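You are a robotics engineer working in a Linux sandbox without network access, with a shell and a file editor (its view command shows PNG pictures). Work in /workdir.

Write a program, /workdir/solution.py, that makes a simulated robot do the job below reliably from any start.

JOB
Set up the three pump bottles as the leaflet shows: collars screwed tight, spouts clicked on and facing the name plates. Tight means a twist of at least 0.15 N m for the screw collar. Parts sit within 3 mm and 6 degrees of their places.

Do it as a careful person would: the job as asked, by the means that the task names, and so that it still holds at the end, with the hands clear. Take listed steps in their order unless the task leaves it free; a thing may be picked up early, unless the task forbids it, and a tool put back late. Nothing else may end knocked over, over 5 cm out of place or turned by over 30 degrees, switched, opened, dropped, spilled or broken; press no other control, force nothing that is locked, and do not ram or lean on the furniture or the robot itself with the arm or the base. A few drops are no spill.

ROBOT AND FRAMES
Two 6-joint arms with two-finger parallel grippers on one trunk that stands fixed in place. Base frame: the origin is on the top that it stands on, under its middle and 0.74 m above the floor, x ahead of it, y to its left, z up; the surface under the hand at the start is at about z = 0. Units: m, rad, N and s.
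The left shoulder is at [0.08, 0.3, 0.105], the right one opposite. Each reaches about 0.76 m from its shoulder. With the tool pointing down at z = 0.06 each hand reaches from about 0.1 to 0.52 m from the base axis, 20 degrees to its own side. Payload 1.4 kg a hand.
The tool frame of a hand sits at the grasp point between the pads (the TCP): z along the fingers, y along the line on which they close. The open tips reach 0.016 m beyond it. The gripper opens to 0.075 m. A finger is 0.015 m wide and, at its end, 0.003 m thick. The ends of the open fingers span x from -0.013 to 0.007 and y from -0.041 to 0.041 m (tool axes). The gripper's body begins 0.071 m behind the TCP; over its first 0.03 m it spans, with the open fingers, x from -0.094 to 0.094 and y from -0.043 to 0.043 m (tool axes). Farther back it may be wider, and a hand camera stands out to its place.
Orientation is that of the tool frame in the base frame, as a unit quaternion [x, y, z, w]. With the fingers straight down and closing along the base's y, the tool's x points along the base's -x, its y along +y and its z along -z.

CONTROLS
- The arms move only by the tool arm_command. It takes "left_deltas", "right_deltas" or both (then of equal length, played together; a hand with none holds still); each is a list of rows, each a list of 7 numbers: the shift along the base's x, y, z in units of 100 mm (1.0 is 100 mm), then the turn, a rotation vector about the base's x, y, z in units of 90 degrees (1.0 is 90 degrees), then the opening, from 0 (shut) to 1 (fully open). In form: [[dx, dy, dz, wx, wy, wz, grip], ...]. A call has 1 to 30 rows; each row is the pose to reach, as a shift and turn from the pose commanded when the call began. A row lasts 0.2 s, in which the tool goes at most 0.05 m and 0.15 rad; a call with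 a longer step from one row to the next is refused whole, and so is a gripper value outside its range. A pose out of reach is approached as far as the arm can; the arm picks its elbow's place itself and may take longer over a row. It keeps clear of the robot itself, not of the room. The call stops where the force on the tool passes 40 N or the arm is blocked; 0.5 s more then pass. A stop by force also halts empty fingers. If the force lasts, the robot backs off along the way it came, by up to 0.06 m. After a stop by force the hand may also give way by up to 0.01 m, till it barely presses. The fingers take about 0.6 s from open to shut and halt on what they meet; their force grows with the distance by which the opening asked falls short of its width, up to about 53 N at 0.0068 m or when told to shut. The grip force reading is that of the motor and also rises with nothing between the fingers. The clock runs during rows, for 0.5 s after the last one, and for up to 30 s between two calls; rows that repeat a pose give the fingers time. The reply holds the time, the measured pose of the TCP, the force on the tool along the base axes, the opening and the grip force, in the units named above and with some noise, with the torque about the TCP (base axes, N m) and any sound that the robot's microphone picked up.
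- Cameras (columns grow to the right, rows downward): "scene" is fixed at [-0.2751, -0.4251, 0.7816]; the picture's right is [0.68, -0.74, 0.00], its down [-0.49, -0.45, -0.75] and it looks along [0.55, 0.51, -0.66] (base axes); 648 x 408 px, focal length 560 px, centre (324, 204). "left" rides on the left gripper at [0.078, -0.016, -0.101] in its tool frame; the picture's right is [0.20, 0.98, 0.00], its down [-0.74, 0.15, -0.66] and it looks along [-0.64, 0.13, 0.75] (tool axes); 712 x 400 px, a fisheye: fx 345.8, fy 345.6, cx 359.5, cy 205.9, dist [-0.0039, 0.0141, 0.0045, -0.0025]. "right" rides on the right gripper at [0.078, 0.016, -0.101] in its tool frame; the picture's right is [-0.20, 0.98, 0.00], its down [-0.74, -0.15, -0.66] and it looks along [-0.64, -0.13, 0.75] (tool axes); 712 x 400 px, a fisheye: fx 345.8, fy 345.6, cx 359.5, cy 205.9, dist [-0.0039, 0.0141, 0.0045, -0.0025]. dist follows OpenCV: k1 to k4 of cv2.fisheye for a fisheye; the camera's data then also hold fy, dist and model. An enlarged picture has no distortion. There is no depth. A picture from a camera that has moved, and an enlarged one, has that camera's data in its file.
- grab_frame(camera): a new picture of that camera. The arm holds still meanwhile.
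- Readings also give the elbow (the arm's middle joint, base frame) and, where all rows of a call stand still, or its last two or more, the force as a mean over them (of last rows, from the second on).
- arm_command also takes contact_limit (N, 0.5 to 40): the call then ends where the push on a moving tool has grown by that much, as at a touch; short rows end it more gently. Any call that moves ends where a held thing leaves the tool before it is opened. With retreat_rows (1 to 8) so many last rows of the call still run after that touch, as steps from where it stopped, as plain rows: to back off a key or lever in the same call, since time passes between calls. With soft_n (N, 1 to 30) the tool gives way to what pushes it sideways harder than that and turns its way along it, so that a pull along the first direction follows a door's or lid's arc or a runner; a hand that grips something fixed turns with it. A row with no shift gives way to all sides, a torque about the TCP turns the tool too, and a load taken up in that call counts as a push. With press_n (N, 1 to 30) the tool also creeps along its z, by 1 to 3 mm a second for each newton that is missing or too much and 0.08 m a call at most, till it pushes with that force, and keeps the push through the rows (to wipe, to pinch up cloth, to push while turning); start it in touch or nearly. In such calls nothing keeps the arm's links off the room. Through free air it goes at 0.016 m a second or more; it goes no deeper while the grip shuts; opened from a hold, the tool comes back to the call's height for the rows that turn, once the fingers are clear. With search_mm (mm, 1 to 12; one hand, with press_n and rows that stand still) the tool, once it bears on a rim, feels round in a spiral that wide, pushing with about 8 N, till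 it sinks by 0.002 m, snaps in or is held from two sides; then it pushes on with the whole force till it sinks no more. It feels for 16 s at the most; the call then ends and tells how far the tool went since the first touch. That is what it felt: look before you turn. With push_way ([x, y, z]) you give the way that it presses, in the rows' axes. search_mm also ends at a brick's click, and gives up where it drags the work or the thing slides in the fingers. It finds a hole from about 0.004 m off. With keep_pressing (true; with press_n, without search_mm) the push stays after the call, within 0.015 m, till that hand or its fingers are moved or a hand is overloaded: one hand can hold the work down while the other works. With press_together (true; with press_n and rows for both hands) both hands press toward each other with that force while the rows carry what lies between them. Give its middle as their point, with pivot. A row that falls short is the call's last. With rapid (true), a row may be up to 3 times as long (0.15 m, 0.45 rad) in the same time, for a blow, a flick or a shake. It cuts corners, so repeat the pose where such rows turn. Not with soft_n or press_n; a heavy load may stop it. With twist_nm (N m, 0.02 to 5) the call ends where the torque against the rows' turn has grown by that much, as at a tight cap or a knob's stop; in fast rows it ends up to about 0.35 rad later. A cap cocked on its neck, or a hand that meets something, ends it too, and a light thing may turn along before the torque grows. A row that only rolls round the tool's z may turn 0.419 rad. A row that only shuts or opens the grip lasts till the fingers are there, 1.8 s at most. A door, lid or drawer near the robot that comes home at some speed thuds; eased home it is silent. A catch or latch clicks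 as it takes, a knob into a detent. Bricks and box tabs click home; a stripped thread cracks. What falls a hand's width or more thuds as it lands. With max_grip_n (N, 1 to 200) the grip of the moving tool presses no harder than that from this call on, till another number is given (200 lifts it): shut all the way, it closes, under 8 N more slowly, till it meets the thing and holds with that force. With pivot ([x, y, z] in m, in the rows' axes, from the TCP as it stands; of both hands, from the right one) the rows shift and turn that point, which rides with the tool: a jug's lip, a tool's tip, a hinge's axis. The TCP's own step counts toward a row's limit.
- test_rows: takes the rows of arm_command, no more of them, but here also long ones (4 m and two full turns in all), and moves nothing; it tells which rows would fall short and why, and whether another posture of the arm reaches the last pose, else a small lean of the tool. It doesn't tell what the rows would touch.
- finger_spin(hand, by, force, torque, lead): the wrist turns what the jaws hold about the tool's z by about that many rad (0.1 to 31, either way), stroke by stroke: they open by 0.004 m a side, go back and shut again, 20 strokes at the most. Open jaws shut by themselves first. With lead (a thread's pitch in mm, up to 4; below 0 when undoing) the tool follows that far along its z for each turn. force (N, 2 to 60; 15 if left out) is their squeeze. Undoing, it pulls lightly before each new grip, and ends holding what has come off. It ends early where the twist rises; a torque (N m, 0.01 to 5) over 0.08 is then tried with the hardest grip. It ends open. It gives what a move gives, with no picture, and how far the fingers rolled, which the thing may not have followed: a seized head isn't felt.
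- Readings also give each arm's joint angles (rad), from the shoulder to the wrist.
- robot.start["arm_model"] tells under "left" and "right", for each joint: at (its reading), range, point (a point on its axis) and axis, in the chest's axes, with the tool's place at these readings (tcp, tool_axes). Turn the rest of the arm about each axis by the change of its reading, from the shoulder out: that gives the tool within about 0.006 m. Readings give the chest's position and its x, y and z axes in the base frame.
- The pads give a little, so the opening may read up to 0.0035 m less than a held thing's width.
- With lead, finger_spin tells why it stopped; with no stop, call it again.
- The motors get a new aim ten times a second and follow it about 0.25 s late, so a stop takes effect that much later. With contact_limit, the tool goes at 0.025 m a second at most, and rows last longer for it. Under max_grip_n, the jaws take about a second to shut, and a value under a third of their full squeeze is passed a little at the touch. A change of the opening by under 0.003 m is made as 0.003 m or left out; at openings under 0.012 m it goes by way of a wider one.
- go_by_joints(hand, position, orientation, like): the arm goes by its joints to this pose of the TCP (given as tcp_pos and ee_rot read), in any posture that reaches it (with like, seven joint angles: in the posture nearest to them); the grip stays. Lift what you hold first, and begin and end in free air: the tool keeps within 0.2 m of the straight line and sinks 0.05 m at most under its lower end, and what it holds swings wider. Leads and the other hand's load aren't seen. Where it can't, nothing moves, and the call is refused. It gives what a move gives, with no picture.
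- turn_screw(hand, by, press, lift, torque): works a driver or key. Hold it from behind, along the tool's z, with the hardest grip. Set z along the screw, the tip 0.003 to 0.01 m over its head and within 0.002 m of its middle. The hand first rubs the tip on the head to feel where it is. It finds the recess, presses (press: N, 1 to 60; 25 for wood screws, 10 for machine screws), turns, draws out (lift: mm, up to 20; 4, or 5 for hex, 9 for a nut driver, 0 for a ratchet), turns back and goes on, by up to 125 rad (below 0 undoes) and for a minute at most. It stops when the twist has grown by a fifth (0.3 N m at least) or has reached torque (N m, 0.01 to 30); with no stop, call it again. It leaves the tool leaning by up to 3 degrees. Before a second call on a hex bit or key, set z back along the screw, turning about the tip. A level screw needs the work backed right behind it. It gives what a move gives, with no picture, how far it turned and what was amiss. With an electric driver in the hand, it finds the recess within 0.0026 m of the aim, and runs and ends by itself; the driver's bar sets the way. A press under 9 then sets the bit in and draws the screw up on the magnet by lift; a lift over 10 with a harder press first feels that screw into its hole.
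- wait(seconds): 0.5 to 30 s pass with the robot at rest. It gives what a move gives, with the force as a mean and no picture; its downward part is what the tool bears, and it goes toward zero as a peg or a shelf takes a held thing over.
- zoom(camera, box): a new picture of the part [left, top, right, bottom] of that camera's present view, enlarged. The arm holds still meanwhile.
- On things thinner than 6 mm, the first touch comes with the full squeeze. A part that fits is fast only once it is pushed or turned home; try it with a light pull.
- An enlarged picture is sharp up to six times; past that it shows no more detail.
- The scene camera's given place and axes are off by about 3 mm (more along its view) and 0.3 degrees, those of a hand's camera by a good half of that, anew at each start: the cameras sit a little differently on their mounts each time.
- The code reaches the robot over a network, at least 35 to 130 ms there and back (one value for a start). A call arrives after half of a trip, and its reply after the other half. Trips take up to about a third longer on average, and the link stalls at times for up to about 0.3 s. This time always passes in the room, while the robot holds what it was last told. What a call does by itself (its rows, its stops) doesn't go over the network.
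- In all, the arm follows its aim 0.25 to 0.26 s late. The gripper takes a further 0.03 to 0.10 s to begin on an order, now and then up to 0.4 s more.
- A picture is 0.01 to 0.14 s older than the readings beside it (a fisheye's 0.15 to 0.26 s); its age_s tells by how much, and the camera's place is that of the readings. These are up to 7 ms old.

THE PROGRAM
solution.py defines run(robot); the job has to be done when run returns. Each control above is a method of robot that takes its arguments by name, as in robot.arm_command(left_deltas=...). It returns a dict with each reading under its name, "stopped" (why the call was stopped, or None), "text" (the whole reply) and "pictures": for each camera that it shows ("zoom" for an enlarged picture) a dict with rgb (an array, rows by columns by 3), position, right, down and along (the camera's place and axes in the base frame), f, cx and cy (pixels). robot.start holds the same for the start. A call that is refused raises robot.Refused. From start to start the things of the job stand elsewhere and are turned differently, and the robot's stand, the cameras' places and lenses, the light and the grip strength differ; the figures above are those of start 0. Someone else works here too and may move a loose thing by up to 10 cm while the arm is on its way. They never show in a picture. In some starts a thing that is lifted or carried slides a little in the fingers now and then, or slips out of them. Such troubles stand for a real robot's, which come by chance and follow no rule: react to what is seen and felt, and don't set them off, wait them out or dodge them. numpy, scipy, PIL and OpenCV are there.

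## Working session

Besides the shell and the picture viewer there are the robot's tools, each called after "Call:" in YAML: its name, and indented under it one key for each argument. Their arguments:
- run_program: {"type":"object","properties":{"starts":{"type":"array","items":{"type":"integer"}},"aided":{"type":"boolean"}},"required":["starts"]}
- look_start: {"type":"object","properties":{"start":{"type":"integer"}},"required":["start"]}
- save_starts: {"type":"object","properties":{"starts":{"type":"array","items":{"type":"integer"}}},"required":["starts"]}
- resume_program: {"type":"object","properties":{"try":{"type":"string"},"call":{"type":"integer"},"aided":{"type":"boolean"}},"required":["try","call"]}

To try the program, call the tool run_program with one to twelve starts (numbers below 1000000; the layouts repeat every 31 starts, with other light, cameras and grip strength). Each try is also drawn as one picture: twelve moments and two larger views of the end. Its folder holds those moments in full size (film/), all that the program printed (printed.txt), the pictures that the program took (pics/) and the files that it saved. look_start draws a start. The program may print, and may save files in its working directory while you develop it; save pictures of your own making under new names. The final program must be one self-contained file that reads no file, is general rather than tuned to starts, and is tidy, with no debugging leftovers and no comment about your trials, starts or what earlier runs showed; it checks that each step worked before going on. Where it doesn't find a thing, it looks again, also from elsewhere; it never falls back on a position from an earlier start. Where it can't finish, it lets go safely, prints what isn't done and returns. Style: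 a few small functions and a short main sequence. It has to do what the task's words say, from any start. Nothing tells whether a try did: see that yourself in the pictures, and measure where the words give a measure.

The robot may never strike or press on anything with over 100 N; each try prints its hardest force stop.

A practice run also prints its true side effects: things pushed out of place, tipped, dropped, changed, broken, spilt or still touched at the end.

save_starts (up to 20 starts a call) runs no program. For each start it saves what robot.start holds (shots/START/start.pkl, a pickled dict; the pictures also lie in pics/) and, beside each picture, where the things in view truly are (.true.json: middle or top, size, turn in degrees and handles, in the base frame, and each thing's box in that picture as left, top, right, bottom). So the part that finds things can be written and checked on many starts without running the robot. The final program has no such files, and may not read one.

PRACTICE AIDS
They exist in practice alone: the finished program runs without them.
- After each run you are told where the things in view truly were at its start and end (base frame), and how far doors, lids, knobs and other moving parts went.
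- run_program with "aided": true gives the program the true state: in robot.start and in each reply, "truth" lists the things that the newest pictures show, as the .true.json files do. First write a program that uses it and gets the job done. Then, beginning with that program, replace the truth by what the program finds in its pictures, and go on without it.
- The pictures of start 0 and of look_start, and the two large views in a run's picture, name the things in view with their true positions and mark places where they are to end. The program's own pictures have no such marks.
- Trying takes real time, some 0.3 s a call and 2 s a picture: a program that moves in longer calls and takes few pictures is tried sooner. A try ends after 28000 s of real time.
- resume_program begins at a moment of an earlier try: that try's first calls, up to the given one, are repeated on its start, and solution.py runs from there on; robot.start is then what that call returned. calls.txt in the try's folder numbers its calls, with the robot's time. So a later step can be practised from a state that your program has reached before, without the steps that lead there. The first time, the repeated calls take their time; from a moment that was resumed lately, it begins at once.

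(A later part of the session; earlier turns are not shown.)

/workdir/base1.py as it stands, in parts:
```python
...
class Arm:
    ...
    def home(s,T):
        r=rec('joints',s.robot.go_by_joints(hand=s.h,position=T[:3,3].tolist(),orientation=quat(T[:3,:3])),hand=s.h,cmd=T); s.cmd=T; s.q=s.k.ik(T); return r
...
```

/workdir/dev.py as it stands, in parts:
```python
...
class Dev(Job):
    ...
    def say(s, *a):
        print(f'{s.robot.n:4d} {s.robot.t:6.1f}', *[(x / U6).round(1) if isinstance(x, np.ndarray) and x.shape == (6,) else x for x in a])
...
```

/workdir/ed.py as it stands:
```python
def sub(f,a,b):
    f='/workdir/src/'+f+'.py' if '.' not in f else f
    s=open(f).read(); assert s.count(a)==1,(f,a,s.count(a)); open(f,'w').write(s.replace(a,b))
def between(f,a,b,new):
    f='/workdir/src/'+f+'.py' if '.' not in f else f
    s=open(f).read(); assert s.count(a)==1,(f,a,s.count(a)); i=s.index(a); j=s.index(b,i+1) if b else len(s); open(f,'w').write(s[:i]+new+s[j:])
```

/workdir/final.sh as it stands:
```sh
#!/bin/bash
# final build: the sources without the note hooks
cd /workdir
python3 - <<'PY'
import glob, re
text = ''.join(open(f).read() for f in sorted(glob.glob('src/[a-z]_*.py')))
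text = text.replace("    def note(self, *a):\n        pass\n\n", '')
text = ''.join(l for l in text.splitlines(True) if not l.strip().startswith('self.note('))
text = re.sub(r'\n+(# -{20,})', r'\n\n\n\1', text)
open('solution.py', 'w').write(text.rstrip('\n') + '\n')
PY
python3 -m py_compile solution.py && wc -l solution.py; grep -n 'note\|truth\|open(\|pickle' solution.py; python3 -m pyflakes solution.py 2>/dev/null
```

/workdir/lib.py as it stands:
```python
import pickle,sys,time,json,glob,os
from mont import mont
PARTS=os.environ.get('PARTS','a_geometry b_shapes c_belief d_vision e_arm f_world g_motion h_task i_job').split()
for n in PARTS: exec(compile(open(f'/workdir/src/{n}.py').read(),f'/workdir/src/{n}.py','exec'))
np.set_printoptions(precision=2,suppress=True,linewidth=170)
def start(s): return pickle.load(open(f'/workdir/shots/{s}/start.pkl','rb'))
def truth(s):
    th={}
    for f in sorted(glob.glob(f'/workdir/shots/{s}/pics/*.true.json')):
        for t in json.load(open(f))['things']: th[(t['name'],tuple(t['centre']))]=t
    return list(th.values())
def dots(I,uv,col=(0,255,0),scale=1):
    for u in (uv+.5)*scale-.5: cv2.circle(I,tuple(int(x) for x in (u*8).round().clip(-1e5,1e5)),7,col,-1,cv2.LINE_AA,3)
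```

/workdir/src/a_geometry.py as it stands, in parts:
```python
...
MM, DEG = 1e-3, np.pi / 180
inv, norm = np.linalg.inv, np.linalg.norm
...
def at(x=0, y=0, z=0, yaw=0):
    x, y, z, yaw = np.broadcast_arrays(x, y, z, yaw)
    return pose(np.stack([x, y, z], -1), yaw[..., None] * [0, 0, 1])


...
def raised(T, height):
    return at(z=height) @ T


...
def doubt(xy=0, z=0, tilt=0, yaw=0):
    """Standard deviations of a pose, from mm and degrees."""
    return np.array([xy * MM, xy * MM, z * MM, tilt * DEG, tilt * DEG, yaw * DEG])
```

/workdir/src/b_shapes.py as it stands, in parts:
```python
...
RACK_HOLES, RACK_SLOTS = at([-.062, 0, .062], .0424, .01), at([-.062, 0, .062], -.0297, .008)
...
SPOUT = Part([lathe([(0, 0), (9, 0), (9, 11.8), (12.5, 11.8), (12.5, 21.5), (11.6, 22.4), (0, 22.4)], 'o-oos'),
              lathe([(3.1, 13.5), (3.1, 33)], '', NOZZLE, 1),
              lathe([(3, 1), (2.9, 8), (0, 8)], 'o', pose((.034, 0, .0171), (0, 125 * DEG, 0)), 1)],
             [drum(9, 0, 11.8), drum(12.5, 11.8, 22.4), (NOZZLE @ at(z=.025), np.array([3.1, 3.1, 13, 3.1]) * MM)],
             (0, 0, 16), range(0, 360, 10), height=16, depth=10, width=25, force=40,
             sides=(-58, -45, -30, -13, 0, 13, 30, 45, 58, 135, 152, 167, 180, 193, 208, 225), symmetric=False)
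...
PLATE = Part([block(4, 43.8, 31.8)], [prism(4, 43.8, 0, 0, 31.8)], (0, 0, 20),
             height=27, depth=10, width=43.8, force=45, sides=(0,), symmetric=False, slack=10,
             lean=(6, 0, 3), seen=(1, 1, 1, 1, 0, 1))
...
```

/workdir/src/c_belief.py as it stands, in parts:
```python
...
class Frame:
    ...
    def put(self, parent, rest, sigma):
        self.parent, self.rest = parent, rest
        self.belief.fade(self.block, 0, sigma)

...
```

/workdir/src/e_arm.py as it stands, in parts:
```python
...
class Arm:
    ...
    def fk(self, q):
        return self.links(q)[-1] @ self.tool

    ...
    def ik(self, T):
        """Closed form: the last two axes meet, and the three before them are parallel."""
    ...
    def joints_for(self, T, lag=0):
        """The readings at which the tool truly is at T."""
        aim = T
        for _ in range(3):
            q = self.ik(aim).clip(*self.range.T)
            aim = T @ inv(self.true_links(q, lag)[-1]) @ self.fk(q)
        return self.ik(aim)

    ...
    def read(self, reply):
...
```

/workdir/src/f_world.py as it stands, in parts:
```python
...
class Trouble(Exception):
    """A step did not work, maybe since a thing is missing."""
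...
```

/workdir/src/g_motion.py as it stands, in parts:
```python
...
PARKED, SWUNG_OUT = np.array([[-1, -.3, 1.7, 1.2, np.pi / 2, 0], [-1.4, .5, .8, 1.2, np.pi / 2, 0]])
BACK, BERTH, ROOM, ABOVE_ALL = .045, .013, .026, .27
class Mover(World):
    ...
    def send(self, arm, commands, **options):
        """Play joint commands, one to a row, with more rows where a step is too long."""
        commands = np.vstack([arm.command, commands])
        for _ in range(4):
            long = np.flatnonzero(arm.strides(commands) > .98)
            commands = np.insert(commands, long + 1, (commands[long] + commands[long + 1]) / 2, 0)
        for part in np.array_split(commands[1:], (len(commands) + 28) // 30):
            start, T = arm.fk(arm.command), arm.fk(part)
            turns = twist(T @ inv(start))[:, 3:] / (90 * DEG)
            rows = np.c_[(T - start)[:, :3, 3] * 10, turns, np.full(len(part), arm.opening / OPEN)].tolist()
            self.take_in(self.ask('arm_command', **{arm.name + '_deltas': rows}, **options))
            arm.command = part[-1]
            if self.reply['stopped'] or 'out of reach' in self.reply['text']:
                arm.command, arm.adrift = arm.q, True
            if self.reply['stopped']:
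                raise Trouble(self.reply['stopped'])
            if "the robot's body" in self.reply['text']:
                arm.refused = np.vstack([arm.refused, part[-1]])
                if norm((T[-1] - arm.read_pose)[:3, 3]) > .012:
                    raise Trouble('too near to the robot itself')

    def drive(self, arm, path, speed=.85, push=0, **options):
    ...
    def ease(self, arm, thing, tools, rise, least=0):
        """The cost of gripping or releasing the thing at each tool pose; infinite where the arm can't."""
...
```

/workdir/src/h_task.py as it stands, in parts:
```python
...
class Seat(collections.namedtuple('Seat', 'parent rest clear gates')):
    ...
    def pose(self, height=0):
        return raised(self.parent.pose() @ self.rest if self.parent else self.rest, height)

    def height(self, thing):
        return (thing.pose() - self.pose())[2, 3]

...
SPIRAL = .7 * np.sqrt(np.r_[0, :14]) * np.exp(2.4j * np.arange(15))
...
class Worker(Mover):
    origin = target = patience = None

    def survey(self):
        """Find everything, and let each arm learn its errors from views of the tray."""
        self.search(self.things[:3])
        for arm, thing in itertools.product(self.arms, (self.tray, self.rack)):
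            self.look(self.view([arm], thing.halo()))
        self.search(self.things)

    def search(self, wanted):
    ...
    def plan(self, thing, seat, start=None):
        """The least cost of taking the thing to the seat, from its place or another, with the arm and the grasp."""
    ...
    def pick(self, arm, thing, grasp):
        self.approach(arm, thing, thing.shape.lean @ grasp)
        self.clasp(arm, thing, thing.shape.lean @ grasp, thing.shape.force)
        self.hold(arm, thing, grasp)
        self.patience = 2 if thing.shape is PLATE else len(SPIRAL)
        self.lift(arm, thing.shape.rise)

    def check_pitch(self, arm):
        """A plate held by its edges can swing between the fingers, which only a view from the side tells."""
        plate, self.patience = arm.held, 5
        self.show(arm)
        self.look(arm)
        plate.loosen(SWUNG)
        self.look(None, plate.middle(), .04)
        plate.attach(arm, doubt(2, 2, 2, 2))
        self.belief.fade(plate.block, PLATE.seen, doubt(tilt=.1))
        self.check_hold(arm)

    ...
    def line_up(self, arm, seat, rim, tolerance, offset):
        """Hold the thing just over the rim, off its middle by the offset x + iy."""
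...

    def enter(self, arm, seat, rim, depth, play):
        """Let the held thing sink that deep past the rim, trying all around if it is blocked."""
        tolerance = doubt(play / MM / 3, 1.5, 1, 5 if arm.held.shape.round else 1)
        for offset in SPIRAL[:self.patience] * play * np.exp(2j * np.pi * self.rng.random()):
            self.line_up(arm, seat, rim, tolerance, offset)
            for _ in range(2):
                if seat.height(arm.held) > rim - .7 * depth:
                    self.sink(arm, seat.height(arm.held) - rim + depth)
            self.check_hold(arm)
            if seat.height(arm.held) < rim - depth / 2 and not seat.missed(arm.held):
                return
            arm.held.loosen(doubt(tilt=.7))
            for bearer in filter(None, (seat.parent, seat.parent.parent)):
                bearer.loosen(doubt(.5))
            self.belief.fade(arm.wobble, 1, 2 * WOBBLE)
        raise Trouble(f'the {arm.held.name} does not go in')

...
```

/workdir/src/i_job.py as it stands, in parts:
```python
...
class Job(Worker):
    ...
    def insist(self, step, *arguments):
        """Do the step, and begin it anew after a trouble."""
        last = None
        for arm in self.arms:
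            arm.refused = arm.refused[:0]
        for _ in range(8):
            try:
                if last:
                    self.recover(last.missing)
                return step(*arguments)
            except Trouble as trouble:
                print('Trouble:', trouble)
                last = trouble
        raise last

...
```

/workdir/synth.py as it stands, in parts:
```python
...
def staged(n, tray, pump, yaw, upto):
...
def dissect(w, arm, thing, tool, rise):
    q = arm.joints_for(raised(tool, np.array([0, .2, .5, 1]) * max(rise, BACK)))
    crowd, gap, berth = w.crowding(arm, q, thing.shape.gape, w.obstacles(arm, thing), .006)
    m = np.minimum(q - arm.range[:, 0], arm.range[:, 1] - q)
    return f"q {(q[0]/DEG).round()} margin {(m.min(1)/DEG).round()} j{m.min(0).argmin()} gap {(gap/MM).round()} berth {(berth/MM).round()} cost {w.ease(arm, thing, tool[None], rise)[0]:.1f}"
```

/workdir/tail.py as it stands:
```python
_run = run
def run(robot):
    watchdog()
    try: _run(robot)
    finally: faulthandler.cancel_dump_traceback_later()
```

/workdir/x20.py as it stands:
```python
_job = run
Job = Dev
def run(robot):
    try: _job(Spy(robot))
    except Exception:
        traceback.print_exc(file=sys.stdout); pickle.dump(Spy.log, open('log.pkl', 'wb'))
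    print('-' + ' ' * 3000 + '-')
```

View /tmp/a.png

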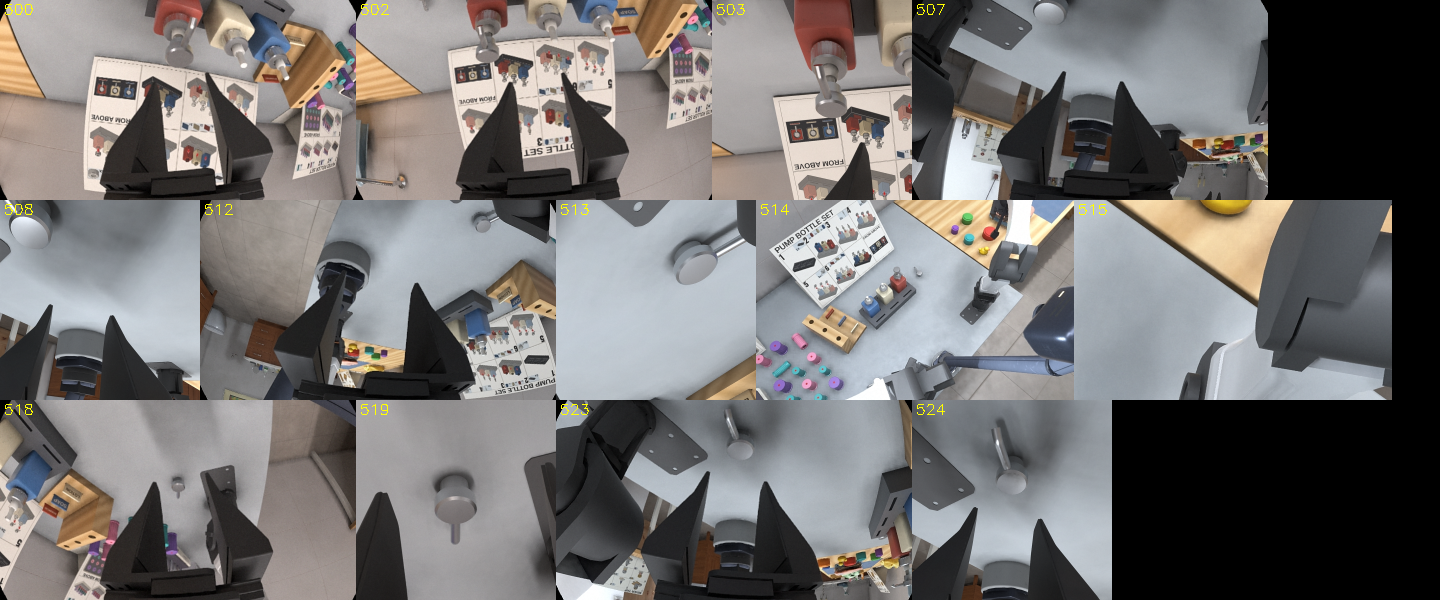

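View /tmp/b.png

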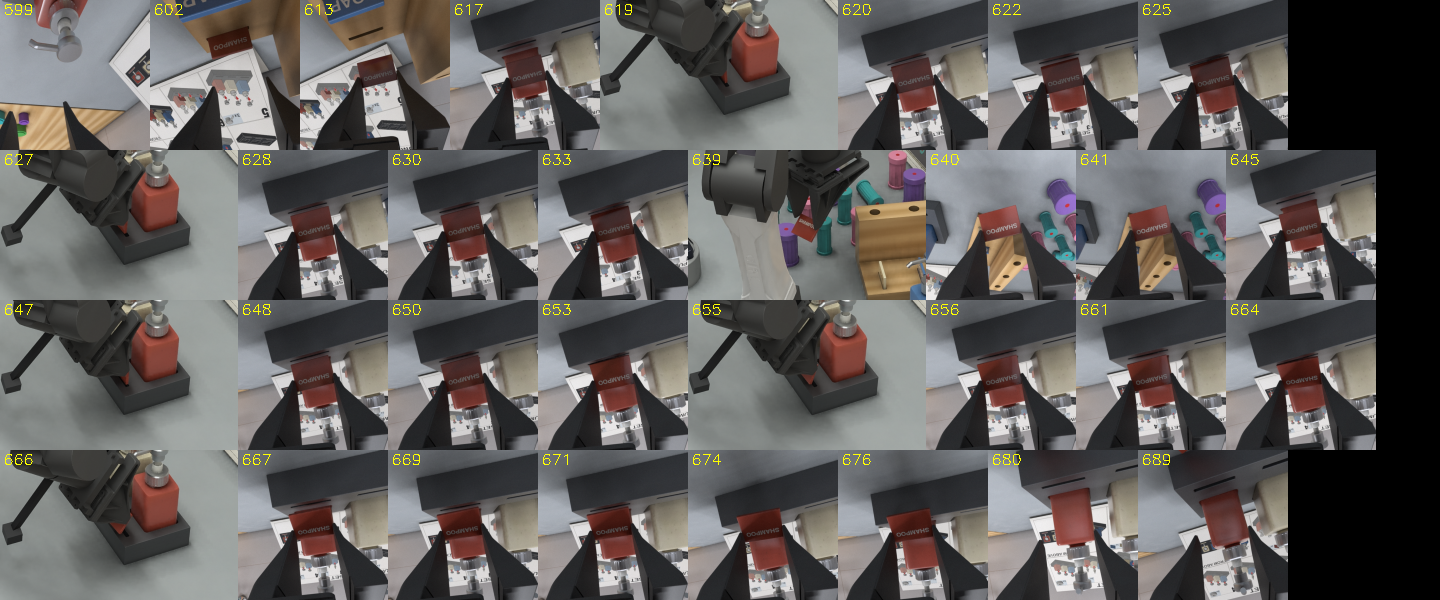

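```bash
cd /workdir; python3 pl.py 061_start211 280 .28 613 620 622 625 630 633 641 648 650 653 661 664 671 674 676; cp /tmp/a.png /tmp/b.png; python3 pl.py 061_start211 300 .3 619 627 639 647 655 666; sed -n 60,218p src/f_world.py; grep -n "SWUNG\b" src/*.py
```

```text
    def region(self):
        """Low and high corner of the table's part where the things of the job may be."""
        return np.array([[.05, -.55], [.55, .45]]) if self.home is None else TABLE + self.home[:2, 3]

    def shoot(self, arm=None, point=None, radius=.05):
        """A picture from an arm's camera or the scene's, enlarged around a point if one is given."""
        name, camera = (arm.name, arm.camera) if arm else ('scene', self.scene)
        lens = self.lenses[name]
        if point is None:
            data = self.ask('grab_frame', camera=name)['pictures'][name]
        else:
            spot = apply(inv(camera.pose()), point[None])
            half = np.clip(radius * lens.f / norm(spot), 60 if arm else 34, 195) * np.array([1 if arm else 1.588, 1])
            centre = lens.project(spot)[0].clip(half, lens.size - half)
            data = self.ask('zoom', camera=name, box=np.r_[centre - half, centre + half].tolist())['pictures']['zoom']
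        picture = Picture(data)
        aim = inv((arm.read_pose if arm else np.eye(4)) @ camera.rest) @ camera_pose(data)
        picture.arm, picture.pose = arm, lambda X=None: camera.pose(X) @ aim
        self.block_view(picture)
        table = apply(inv(picture.pose()), lattice(self.region(), .015))
        table = table[picture.sees(table)]
        if point is None and len(table) > 300:
            lens.white = np.median(picture.tints(table), 0)
        picture.white = lens.white
        return picture

    def block_view(self, picture, thing=None):
        balls = np.vstack([arm.balls(arm.q, arm.width) for arm in self.arms if thing not in arm.fingers])
        picture.block(inv(picture.pose()), self.solids(thing), balls)

    def measure(self, picture, thing, slack=None):
        """Fit the thing and take that in if it agrees.  True, False, or None where too little of it shows.

        With slack, it may lie that much farther off if it agrees clearly better there; a held thing hardly rises."""
        if not picture.inside(apply(thing.seen_from(picture)(), thing.shape.edges[::7, :3])).any():
            return None
        T, J = self.belief.linear(thing.seen_from(picture))
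        self.block_view(picture, thing)
        visible, S = partial(picture.visible, thing.shape), J @ self.belief.P @ J.T
        fit = picture.fit(visible, T, S)
        if slack is not None and fit and fit.agreement < .87:
            slack = slack * (thing.shape.seen if fit.agreement > .62 else 1)
            wide = picture.fit(visible, T, S + J[:, thing.block] * slack ** 2 @ J[:, thing.block].T)
            self.note(picture, thing, T, J, None, fit); self.note(picture, thing, T, J, slack, wide)
            if (wide and wide.agreement > max(.6, min(fit.agreement + .25, fit.agreement / 2 + .52)) and wide.shown > .7 * fit.shown
                    and (thing.parent not in self.arms or wide.twist[2] < .008)):
                thing.loosen(slack)
                fit = wide
        self.note(picture, thing, T, J, None, fit)
        if fit is None or fit.agreement < .5:
            return False if fit and fit.shown > .4 else None
        self.belief.fuse(J, fit.H, fit.b)
        if fit.shown > .4 and np.any(picture.white) and thing.shape in (BOTTLE, PLATE):
            thing.tints.append(np.median(picture.tints(apply(thing.seen_from(picture)(), thing.shape.balls[:, :3])), 0))
        return True

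    def align(self, picture):
        """Find a hand camera's pose from all things at once, which is safer than from any one."""
        arm, edges = picture.arm, []
        for thing in self.known():
            if thing not in (arm.held, self.leaflet):
                self.block_view(picture, thing)
                seen, _ = picture.visible(thing.shape, thing.seen_from(picture)(), 100)
                edges.append(turned(thing.seen_from(self.tray)(), seen))
        edges = np.vstack(edges)
        T, J = self.belief.linear(self.tray.seen_from(picture))
        S, slack = J @ self.belief.P @ J.T, J[:, arm.wobble] * SURPRISE
        fit = picture.fit(lambda T: (edges[picture.inside(apply(T, edges[:, :3]))], 1), T, S + slack @ slack.T)
        self.note(picture, self.tray, T, J, None, fit)
        if fit and fit.agreement > .55:
            if fit.twist @ np.linalg.solve(np.eye(6) + fit.H @ S, fit.H @ fit.twist) > 30:
                self.belief.fade(arm.wobble, 1, SURPRISE)
            self.belief.fuse(J, fit.H, fit.b)

    def note(self, *a):
        pass

    def look(self, arm=None, point=None, radius=.07, slacks={}):
        """Refine everything from a new picture, which keeps for each thing whether it was there."""
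        picture = self.shoot(arm, point, radius)
        if arm and point is None and self.tray.known():
            self.align(picture)
        things = (arm.fingers if arm else []) + [thing for thing in self.known() if thing is not self.leaflet]
        slacks = ({self.tray: PUSHED, self.rack: PUSHED} if point is None else {arm and arm.held: SLID}) | slacks
        picture.found = {thing: self.measure(picture, thing, slacks.get(thing)) for thing in things}
        for thing, verdict in picture.found.items():
            thing.misses = 0 if verdict else thing.misses + (verdict is False)
        return picture

    def candidates(self, picture, shape, region):
        """Free places where the picture shows the shape, as (merit, pose), best first."""
        self.block_view(picture)
        view, ranked, solids = inv(picture.pose()), [], self.solids(None if shape.upright else self.tray)
        for T in picture.scan(shape, view, region):
            J = self.belief.linear(lambda X: inv(picture.pose(X)) @ T)[1] * (self.home is None)
            fit = picture.fit(partial(picture.visible, shape), view @ T, J @ self.belief.P @ J.T + shape.loose)
            if fit and fit.shown > .4 and (shape is LEAFLET or gaps(placed(T, shape.balls), solids).min() > -.008):
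                twist_found = fit.twist * ([1, 1, 0, 0, 0, 1] if shape.upright else 1)
                ranked.append((fit.agreement * min(1, fit.shown + .3), T @ moved(twist_found)))
        return sorted(ranked, key=lambda candidate: -candidate[0])

    def identify(self, arm, point):
        """Take an enlarged picture of the place and see which of the lost parts is there."""
        picture, best = self.shoot(arm, point, .06), (.7, None, None)
        for thing in {thing.shape: thing for thing in self.lost() if isinstance(thing.shape, Part)}.values():
            for agreement, T in self.candidates(picture, thing.shape, point[:2] + [[-.02], [.02]])[:1]:
                best = (agreement, T, thing) if agreement > best[0] else best
        if best[2]:
            best[2].tints = []
            best[2].put(None, best[1], ON_TABLE)
            self.measure(picture, best[2])

    def discover(self, picture):
        """Search the picture for all that is lost, the big things first."""
        for thing, needed in (self.tray, .76), (self.rack, .8), (self.leaflet, .62):
            if not thing.known() and (thing is self.tray or self.tray.known()):
                region = self.home[:2, 3] + [[.12, -.15], [.26, .15]] if thing is self.leaflet else self.region()
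                for merit, T in self.candidates(picture, thing.sought, region)[:1]:
                    if merit > (needed if thing.sought is thing.shape else .6):
                        thing.put(None, T, ON_TABLE)
                        self.measure(picture, thing)
                        self.home = T if self.home is None else self.home
        for shape in BOTTLE, COLLAR, SPOUT:
            def wanted():
                return all(isinstance(thing.shape, Part) for thing in self.lost()) and shape in [thing.shape for thing in self.lost()]
            for merit, T in self.candidates(picture, shape, self.region()) if wanted() else []:
                if merit > .45 and wanted() and gaps(placed(T, shape.balls), self.solids()).min() > -.008:
                    self.identify(picture.arm, apply(T, shape.middle[None])[0])

    def traces(self, picture, thing, region):
        """Candidates for a fallen thing, by its colour if it has one."""
        return self.candidates(picture.around(np.median(thing.tints, 0)) if thing.tints else picture, thing.sought, region)

    @staticmethod
    def reconcile(shots, shape, T):
        """Fit a guess to each of the pictures in turn, twice.  Returns how well it then agrees, and the pose."""
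        S, merits = shape.loose, []
        for picture, view in shots * 2:
            fit = picture.fit(partial(picture.visible, shape), view @ T, S)
            merits.append(fit.agreement * min(1, fit.shown + .5) if fit else 0)
            if fit:
                T, S = T @ moved(fit.twist), inv(inv(S) + fit.H) + np.diag(doubt(1.2, 1.2, .3, .3) ** 2)
        return np.mean(merits[len(shots):]), T

    def covered(self, picture, points):
        """Where a small part would have shown whole in the picture."""
        self.block_view(picture)
        view = inv(picture.pose())
        near = norm(apply(view, points), axis=1) < 2 * picture.pose()[2, 3]
        return near & np.all([picture.sees(apply(view, points + .012 * side)) for side in FACES[:16:4]], 0)

    @staticmethod
    def by_colour(things):
        """The three things in the order of the pockets."""
        return min(itertools.permutations(things), key=lambda order: sum(
            norm(np.median(thing.tints, 0) - TINTS[colour]) ** 2 for colour, thing in zip(POCKETS, order) if thing.tints))


src/f_world.py:7:SWUNG = np.array([2 * MM, 0, 2 * MM, DEG, 12 * DEG, 3 * DEG])
src/h_task.py:218:        plate.loosen(SWUNG)
```

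View /tmp/b.png

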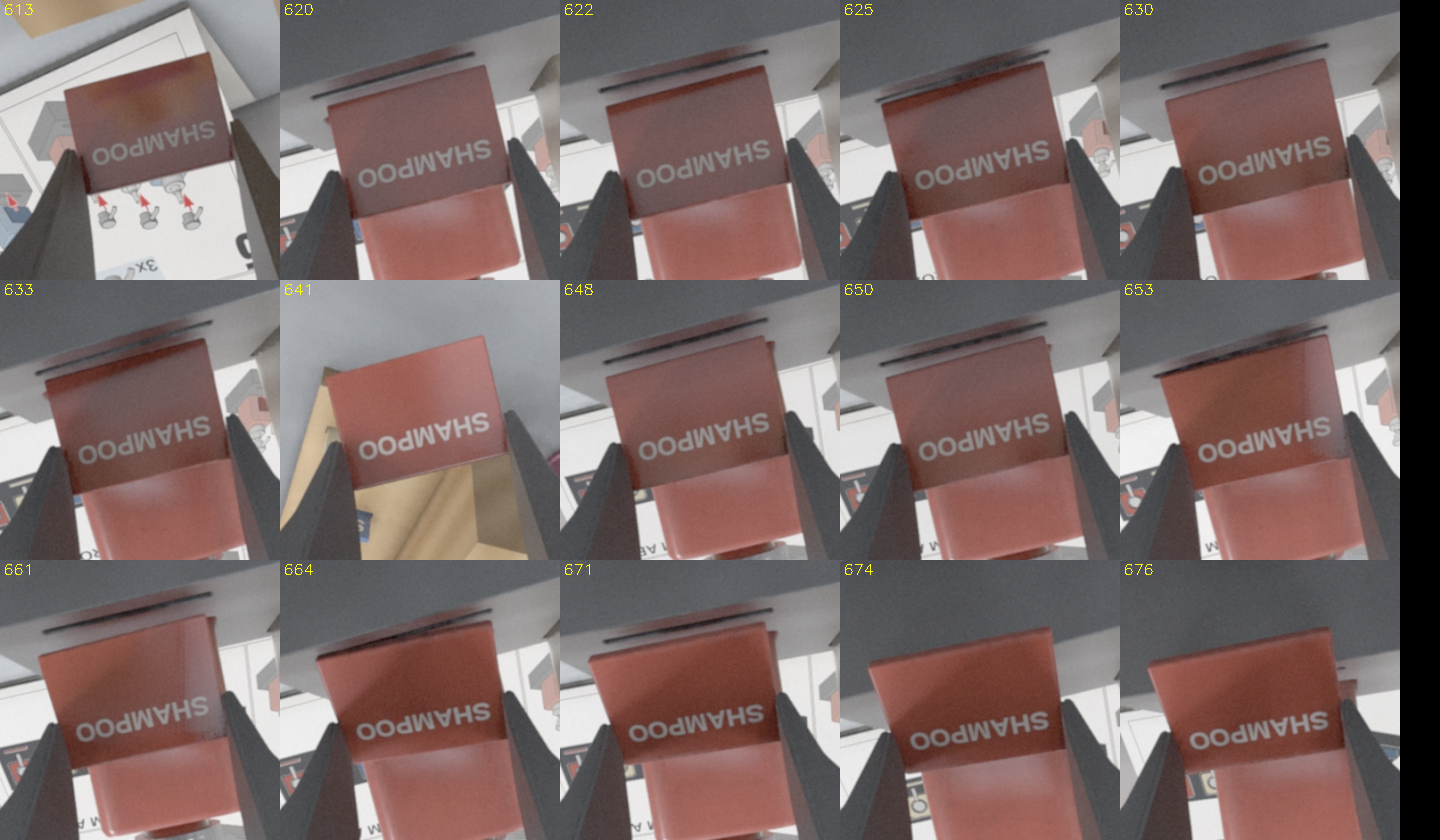

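View /tmp/a.png

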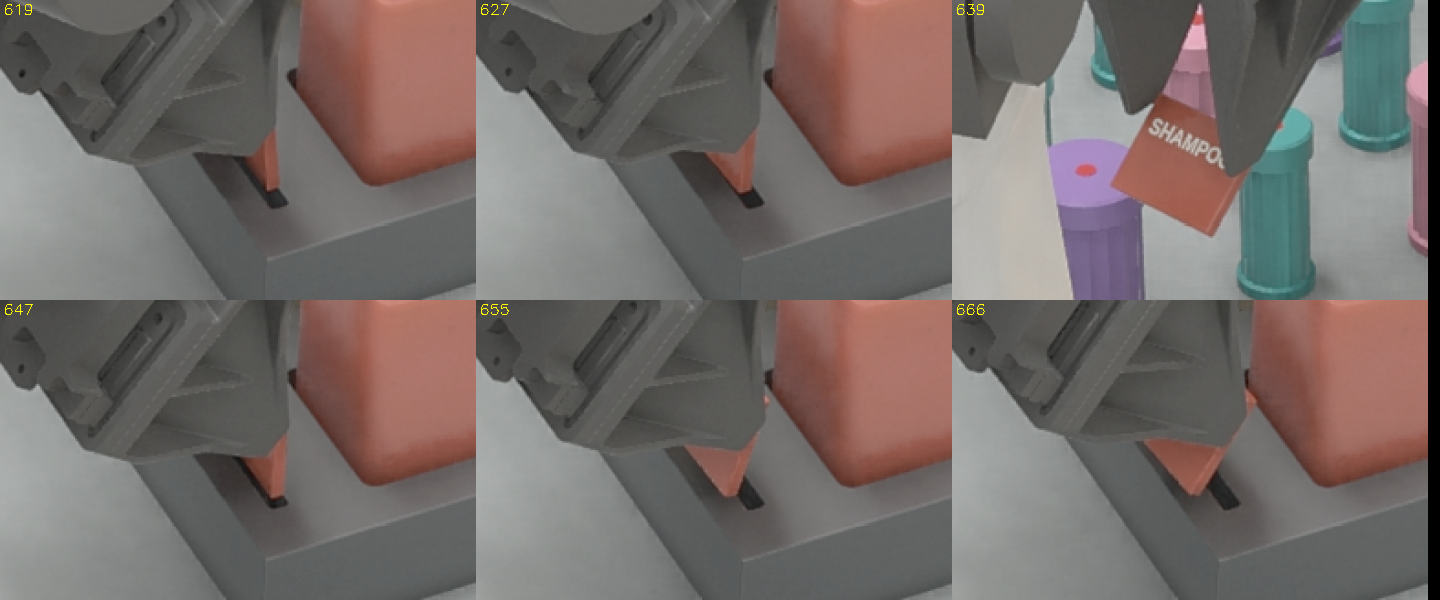

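```bash
cd /workdir; cat x29.py | head -60; grep -n -i "sink\|sank" x20.py src/dev* dev*.py 2>/dev/null | head; grep -h -i "sink\|sank" runs/060_start199/printed.txt | head -12 | cut -c1-220
```

```text
def run(robot):
    job = Dev(Spy(robot))
    try:
        job.discover(job.shoot()); job.unfold(); job.insist(job.survey)
        extra = []
        for y in POCKETS.values():
            T = job.tray.pose() @ at(.014, y * MM, .138, np.pi)
            extra += [(T @ p, z) for p, z in SPOUT.solids] + [(T @ at(z=-.13) @ p, z) for p, z in BOTTLE.solids]
        obs = job.obstacles; job.obstacles = lambda *w: obs(*w) + extra
        offs = [13, -12, 10] if job.home[1, 3] > -.1 else [-13, 12, -10]
        pick, check = job.pick, job.check_pitch
        def bad(arm, thing, g):
            d = offs.pop(0) if offs and thing.parent is job.rack and not getattr(thing, 'done', 0) else 0
            thing.done = 1
            R = PLATE.centre @ pose(turn=(0, d * DEG, 0)) @ inv(PLATE.centre)
            pick(arm, thing, R @ g if d > 0 else g); thing.rest = thing.rest @ R; job.say('OFFSET', d)
        def logged(arm):
            H = arm.held.seen_from(arm)(); check(arm)
            job.say('PITCH', twist(inv(H) @ arm.held.seen_from(arm)()), 'est tilt', round(np.arccos(arm.held.pose()[2, 2]) / DEG), job.truly(arm.held))
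        job.pick, job.check_pitch = bad, logged
        for _ in range(3): job.insist(job.install, job.plates)
        job.withdraw()
    except Exception:
        traceback.print_exc(file=sys.stdout)
    job.finish()
    print('-' + ' ' * 3000 + '-')
```

```bash
cd /workdir; cat build.sh; grep -n "def " dev*.py | head -40; grep -v "^ \|^$" runs/060_start199/printed.txt | grep -i "plate" | sed -n 10,40p | cut -c1-170; ls -d runs/05[3-8]* | tr '\n' ' '
```

```text
#!/bin/bash
# build.sh experiment.py : dev build
cd /workdir; cat src/[a-z]_*.py dev.py "$@" tail.py > solution.py; python3 -m py_compile solution.py && wc -l solution.py
4:def watchdog(seconds=150):
11:    def __init__(s, robot): s.r, s.start, s.Refused, s.n, s.truth, s.t = robot, robot.start, robot.Refused, 0, [], 0
12:    def __getattr__(s, name):
13:        def call(**k):
23:def _trace(s, *a): Trouble.where = [f'{f.name}:{f.lineno}' for f in traceback.extract_stack()][-9:-1:2]; _init(s, *a)
27:    def say(s, *a):
29:    def note(s, picture, thing, T, J, slack, fit):
31:    def look(s, arm=None, point=None, radius=.07, slacks={}):
41:    def overlay(s, p):
49:    def identify(s, arm, point):
52:    def pick(s, arm, thing, g):
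55:    def clasp(s, arm, thing, grasp, force):
58:    def line_up(s, arm, seat, rim, tolerance, offset):
60:    def enter(s, arm, seat, rim, depth, play):
63:    def lower(s, arm, seat):
66:    def press(s, arm, push):
68:    def release(s, arm, seat, *a):
73:    def stroke(s, arm, collar, grasp, span):
76:    def truly(s, th):
82:    def insist(s, step, *a):
84:    def recover(s, missing):
86:    def lean(s, plate, seat):
88:    def retrace(s, thing, below):
90:    def verify(s, thing):
92:    def route(s, arm, goal):
96:    def report(s):
98:    def odd(s):
104:    def compare(s, names=''):
109:    def save(s, name):
116:    def load(cls, robot, path, n=0):
126:    def felt(s, arm):
129:    def finish(s):
135:def _reconcile(shots, shape, T):
138:def _examine(s, thing, point, *a):
142:def _stopover(s, thing, seat):
145:def _pass(s, arm, goal):
151:def _face(s, colour):
153:def _swivel(s, t, seat):
runs/054_start23 runs/054_start24 runs/054_start25 runs/054_start56 runs/055_start24 runs/055_start54 runs/055_start56 runs/055_start87 runs/056_start24 runs/056_start51 runs/057_start178 runs/057_start179 runs/057_start180 runs/057_start181 runs/057_start182 runs/057_start183 runs/057_start184 runs/057_start185 runs/057_start187 runs/057_start188 runs/057_start189 runs/058_start23 runs/058_start24 
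```

```bash
cd /workdir; cat > /tmp/r.py <<'E'
import sys; sys.path.insert(0,'/workdir')
from synth import *
w=staged(20,(.34,-.04),(.389,.217),13,3); s=doubt(.1)
sp=w.spouts; st=w.seat(SPOUT,'red'); sp[0].put(st.parent,st.rest,s); w.seated[SPOUT,'red']=sp[0]
a=(163-90)*DEG
sp[1].put(None,at(.144,.222,0,a)@at(-.0145),s)
for p,slot in zip(w.plates,RACK_SLOTS): p.put(w.rack,slot,s)
for arm in w.arms: arm.q=arm.command=PARKED
seat=w.seat(SPOUT,'blue')
for k in range(9):
    c,arm,g=min((w.plan(sp[1],w.seat(SPOUT,col)) for col in ('blue','cream')),key=lambda r:r[0])
    if np.isinf(c): break
    T=sp[1].pose()@g; print(round(c,1),arm.name,dissect(w,arm,sp[1],T,.045))
    arm.refused=np.vstack([arm.refused,arm.joints_for(T)])
for arm in w.arms: print(arm.name, np.sort(w.ease(arm,sp[1],sp[1].pose()@SPOUT.grasps[:13],.045).ravel())[:8])
E
timeout 40 python3 /tmp/r.py
```

```text
7.0 left q [ 40. -32. 149.  65.  70. -95.] margin [23. 21. 17. 12.] j3 gap [ 9.  9.  9. 14.] berth [-2. -1. -2.  4.] cost 5.2
10.5 left q [ 40. -36. 151.  62.  70. -79.] margin [24. 24. 21. 15.] j3 gap [ 6.  6.  5. 10.] berth [-3. -5. -6. -1.] cost 8.3
left [0.29 0.36 1.99 2.16 3.43 3.52 4.28 4.67]
right [2.73 2.78 3.07 3.16 3.44 3.55 3.55 3.62]
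```

```bash
cd /workdir; python3 - <<'E'
from ed import *
sub('g_motion', """                arm.refused = np.vstack([arm.refused, part[-1]])
                if norm((T[-1] - arm.read_pose)[:3, 3]) > .012:
                    raise Trouble('too near to the robot itself')
""", """                self.rule_out(arm, T[-1])

    @staticmethod
    def rule_out(arm, tool):
        \"\"\"Plan no more grasps at a pose that the robot declined, nor below it if the hand stayed far off.\"\"\"
        arm.refused = np.vstack([arm.refused, arm.ik(tool)])
        if norm((tool - arm.read_pose)[:3, 3]) > .012:
            arm.refused = np.vstack([arm.refused, arm.ik(raised(tool, -BACK))])
            raise Trouble('too near to the robot itself')
""")
sub('h_task', "    origin = target = patience = None\n", "    origin, target, setbacks = None, None, 0\n")
sub('h_task', "        self.patience = 2 if thing.shape is PLATE else len(SPIRAL)\n", "        self.setbacks = 0\n")
sub('h_task', "        plate, self.patience = arm.held, 5\n", "        plate, self.setbacks = arm.held, self.setbacks + 1\n")
sub('h_task', """    def enter(self, arm, seat, rim, depth, play):
""", """    def offsets(self, arm, play):
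        \"\"\"Where to try the held thing, as x + iy.  A blocked plate swings, so it gets two tries at a time.

        It also skids the way that the hand points, so all tries but its first begin a little short.\"\"\"
        offsets = SPIRAL * play * np.exp(2j * np.pi * self.rng.random())
        if arm.held.shape is not PLATE:
            return offsets
        offsets[1:] -= .0012 * complex(*arm.pose()[:2, 2])
        return offsets[self.setbacks % 8:][:2]

    def enter(self, arm, seat, rim, depth, play):
""")
sub('h_task', """        for offset in SPIRAL[:self.patience] * play * np.exp(2j * np.pi * self.rng.random()):
            self.line_up(arm, seat, rim, tolerance, offset)
            for _ in range(2):
                if seat.height(arm.held) > rim - .7 * depth:
                    self.sink(arm, seat.height(arm.held) - rim + depth)
""", """        for offset in self.offsets(arm, play):
            self.line_up(arm, seat, rim, tolerance, offset)
            self.sink(arm, seat.height(arm.held) - rim + depth)
            sunk = rim - seat.height(arm.held)
            if sunk < .7 * depth and (sunk > depth / 4 or arm.held.shape is not PLATE):
                self.sink(arm, depth - sunk)
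""")
sub('i_job', "        for _ in range(8):\n            try:", "        for _ in range(10):\n            try:")
s=open('x29.py').read()
s=s.replace("offs = [13, -12, 10] if job.home[1, 3] > -.1 else [-13, 12, -10]","offs = [0, 8, -8]")
s=s.replace("        job.pick, job.check_pitch = bad, logged\n","""        job.pick, job.check_pitch = bad, logged
        sink = job.sink
        def sank(arm, d):
            z = arm.held.pose()[2, 3]; sink(arm, d); job.say('SANK', round(d / MM, 1), round((z - arm.held.pose()[2, 3]) / MM, 1))
        job.sink = sank
""")
open('x30.py','w').write(s)
E
python3 - <<'E'
from synth import *
w=staged(20,(.34,-.04),(.389,.217),13,3); a=w.arms[0]
try: w.rule_out(a,a.fk(np.array([40,-30,140,60,70,-95])*DEG))
except Trouble as t: print(t,a.refused/DEG)
E
./build.sh x30.py
```

```text
too near to the robot itself [[ 39.99 -30.01 140.01  60.    70.   -95.01]
 [ 39.99 -27.28 149.16  48.12  70.   -95.01]]
2026 solution.py
```

Call:
run_program:
  starts: [211,203]
  aided: true

```text
start 211: the program ran to its end; ended at 1188 s after 459 calls; force stops 0; side effects: none; picture: runs/062_start211/film.png
truly, at the start (base frame, m): blue square bottle middle [0.423, -0.294, 0.052], turned -103.0 degrees; white pump middle [0.431, -0.131, 0.072], turned 76.0 degrees; blue name plate middle [0.353, -0.186, 0.024], turned -104.0 degrees; cream square bottle middle [0.409, -0.561, 0.052], turned -21.0 degrees; white pump middle [0.371, -0.116, 0.072], turned 76.0 degrees; cream name plate middle [0.293, -0.171, 0.024], turned -104.0 degrees; red square bottle middle [0.012, -0.567, 0.052], turned -167.0 degrees; white pump middle [0.31, -0.101, 0.072], turned 76.0 degrees; red name plate middle [0.413, -0.201, 0.024], turned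 -104.0 degrees; pump spout middle [0.227, -0.61, 0.011], turned -99.0 degrees; screw collar middle [0.201, -0.418, 0.008], turned -108.0 degrees; pump spout middle [0.316, -0.571, 0.011], turned 7.0 degrees; screw collar middle [0.196, -0.298, 0.008], turned 77.0 degrees; pump spout middle [0.348, -0.638, 0.011], turned 87.0 degrees; roller heater middle [0.285, 0.28, 0.045], turned -90.0 degrees; leaflet middle [0.584, 0.28, 0.133], turned -90.0 degrees
truly, at the end (base frame, m): blue square bottle middle [0.423, -0.294, 0.052], turned -103.0 degrees; white pump middle [0.431, -0.13, 0.072], turned 76.0 degrees; blue name plate middle [0.101, -0.491, 0.002], turned -136.0 degrees; cream square bottle middle [0.409, -0.561, 0.052], turned -21.0 degrees; white pump middle [0.371, -0.116, 0.072], turned 76.0 degrees; cream name plate middle [0.253, -0.39, 0.038], turned -89.0 degrees; red square bottle middle [0.012, -0.567, 0.052], turned -167.0 degrees; white pump middle [0.311, -0.101, 0.072], turned 76.0 degrees; red name plate middle [0.253, -0.464, 0.038], turned -89.0 degrees; screw collar middle [0.142, -0.128, 0.008], turned 178.0 degrees; pump spout middle [0.227, -0.61, 0.011], turned -99.0 degrees; screw collar middle [0.201, -0.418, 0.008], turned -108.0 degrees; pump spout middle [0.316, -0.571, 0.011], turned 7.0 degrees; screw collar middle [0.196, -0.298, 0.008], turned 77.0 degrees; pump spout middle [0.348, -0.638, 0.011], turned 87.0 degrees; medium hair roller middle [0.441, 0.095, 0.031], turned 90.0 degrees
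                                                                                                                                                                                                                                                                                                                                                                                                                                                                                                                                                                                                                                                                                                                                                                                                                                                                                                                                                                                                                                                                                                                                                                                                                                                                                                                                                                                                                                                                                                                                                                                                                                                                                                                                                                                                                                                                                                                                                                                                                                                                                                                                                                                                                                                                                                                                                                                                                                                                                                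                                                                                                  -

start 203: the program ran to its end; ended at 262 s after 135 calls; force stops 0; side effects: none; picture: runs/062_start203/film.png
truly, at the start (base frame, m): blue square bottle middle [0.106, 0.005, 0.052], turned 126.0 degrees; white pump middle [0.476, 0.315, 0.072], turned 79.0 degrees; blue name plate middle [0.401, 0.256, 0.024], turned -101.0 degrees; cream square bottle middle [0.338, -0.207, 0.052], turned -147.0 degrees; white pump middle [0.413, 0.326, 0.072], turned 145.0 degrees; cream name plate middle [0.339, 0.268, 0.024], turned -101.0 degrees; red square bottle middle [0.468, -0.048, 0.052], turned 59.0 degrees; white pump middle [0.354, 0.338, 0.072], turned 79.0 degrees; red name plate middle [0.462, 0.244, 0.024], turned -101.0 degrees; screw collar middle [0.124, 0.139, 0.008], turned -87.0 degrees; pump spout middle [0.474, 0.078, 0.011], turned 53.0 degrees; screw collar middle [0.158, 0.235, 0.008], turned 1.0 degrees; pump spout middle [0.494, -0.138, 0.011], turned -10.0 degrees; screw collar middle [0.174, -0.117, 0.008], turned -154.0 degrees; pump spout middle [0.324, -0.111, 0.011], turned -176.0 degrees; drying rack middle [0.407, 0.285, 0.049], turned 79.0 degrees
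truly, at the end (base frame, m): blue square bottle middle [0.106, 0.005, 0.052], turned 126.0 degrees; white pump middle [0.476, 0.315, 0.072], turned 79.0 degrees; blue name plate middle [0.305, 0.136, 0.038], turned -91.0 degrees; cream square bottle middle [0.338, -0.207, 0.052], turned -147.0 degrees; white pump middle [0.413, 0.326, 0.072], turned 145.0 degrees; cream name plate middle [0.303, 0.061, 0.038], turned -91.0 degrees; red square bottle middle [0.468, -0.048, 0.052], turned 59.0 degrees; white pump middle [0.354, 0.338, 0.072], turned 79.0 degrees; red name plate middle [0.303, -0.015, 0.038], turned -91.0 degrees; screw collar middle [0.124, 0.139, 0.008], turned -87.0 degrees; pump spout middle [0.474, 0.078, 0.011], turned 53.0 degrees; screw collar middle [0.158, 0.235, 0.008], turned 1.0 degrees; pump spout middle [0.494, -0.138, 0.011], turned -10.0 degrees; screw collar middle [0.174, -0.117, 0.008], turned -154.0 degrees; pump spout middle [0.324, -0.111, 0.011], turned -176.0 degrees; large hair roller middle [0.235, 0.545, 0.031], turned 90.0 degrees
                                                                                                                                                                                                                                                                                                                                                                                                                                                                                                                                                                                                                                                                                                                                                                                                                                                                                                                                                                                                                                                                                                                                                                                                                                                                                                                                                        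                                                                                                                                                                                                                                                                                                                                                                                                                                                                                                                                                                                                                                                                                                                                                                                                                                                                                                                                                                                                                                                                                                                                                                                                                                          -
```

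```bash
cd /workdir; for n in 211 203; do echo == $n; grep -h "SANK\|OFFSET\|PITCH\|Trouble\|LEAN\|lean\|Error\|enter" runs/062_start$n/printed.txt | cut -c1-190; done
```

```text
== 211
  37   88.9 OFFSET 0
  50  111.6 SANK 10.4 9.5
  51  111.6   entered [-0.   0.7 -5.1  1.7  1.   0.4] | TRUE [ 253. -465.   45.] foot 28 yaw -89 tilt 2 est [ 255. -466.]
  60  128.9   LEAN 0.0 [-0.   0.4  0.   0.   0.1  0. ] | TRUE [ 253. -464.   38.] foot 22 yaw -89 tilt 0 est [ 255. -465.]
  67  143.0 OFFSET 8
  79  170.7 SANK 8.5 4.3
  80  172.8 SANK 4.2 -0.2
  87  181.5 SANK 8.4 4.3
  88  183.8 SANK 4.1 0.2
  89  183.8   entered [-0.4  0.5 -1.1  1.5  2.2  1. ] | TRUE [ 251. -390.   49.] foot 33 yaw -87 tilt 4 est [ 256. -390.]
Trouble: the name plate does not go in
  89  183.8   RECOVER ['run:2025', 'insist:1917', 'install:1694', 'enter:1895']
  95  195.5 PITCH [ 1.4 -0.1 -0.   0.8 -4.   3. ] est tilt 26 | TRUE [ 503. -341.  144.] foot 126 yaw -87 tilt 25 est [ 508. -342.]
 111  228.6 SANK 10.2 9.4
 112  228.6   entered [ 0.2  0.7 -5.2  2.5  1.5  0.2] | TRUE [ 253. -390.   45.] foot 28 yaw -88 tilt 3 est [ 256. -391.]
 121  248.1   LEAN 0.4 [ 0.1 -0.4  0.   0.  -1.   0. ] | TRUE [ 253. -390.   38.] foot 22 yaw -89 tilt 1 est [ 255. -391.]
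 128  263.5 OFFSET -8
Trouble: the name plate is not where it was
Trouble: found no name plate
Trouble: found no name plate
Trouble: found no name plate
Trouble: found no name plate
Trouble: found no name plate
Trouble: found no name plate
Trouble: found no name plate
Trouble: found no name plate
Trouble: found no name plate
    raise Trouble(f'found no {self.lost()[0].name}')
<run_path>.Trouble: found no name plate
== 203
  38   89.5 OFFSET 0
  50  108.5 SANK 9.3 9.3
  51  108.5   entered [ 0.2  0.6 -6.2  1.6  0.9  1.6] | TRUE [303.  60.  43.] foot 27 yaw -90 tilt 3 est [301.  59.]
  61  131.3   LEAN 0.1 [-0.  -0.3  0.   0.   0.3  0. ] | TRUE [303.  60.  38.] foot 22 yaw -91 tilt 1 est [300.  58.]
  68  144.9 OFFSET 8
  78  161.2 SANK 10.1 9.1
  79  161.2   entered [-2.2  0.8 -5.   1.   1.2  2. ] | TRUE [300. 136.  45.] foot 28 yaw -90 tilt 11 est [298. 134.]
  96  189.7   LEAN 1.3 [-0.3  0.8  0.   0.   3.   0. ] | TRUE [305. 136.  38.] foot 22 yaw -91 tilt 0 est [301. 135.]
 105  205.6 OFFSET -8
Trouble: out of reach
 112  216.2 PITCH [-1.6  0.5  0.4 -0.2  7.   0.2] est tilt 38 | TRUE [237. 488. 150.] foot 134 yaw -80 tilt 37 est [237. 490.]
 123  239.2 SANK 9.8 9.6
 124  239.2   entered [-0.9  0.7 -5.8  1.2  0.9  0.9] | TRUE [302. -14.  44.] foot 27 yaw -89 tilt 1 est [299. -16.]
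 134  261.3   LEAN 0.3 [ 0.1 -0.2  0.   0.  -0.8  0. ] | TRUE [303. -15.  38.] foot 22 yaw -91 tilt 0 est [300. -16.]
```

```bash
cd /workdir; python3 - <<'E'
from ed import *
sub('h_task', "sunk > depth / 4 or", "sunk > .4 * depth or")
E
./final.sh; cp solution.py old/final_063.py; rm -rf old/src_063; cp -r src old/src_063; grep -n "patience\|Dev\|Spy" solution.py
```

```text
1830 solution.py
455:        """Take note of what may hide things."""
```

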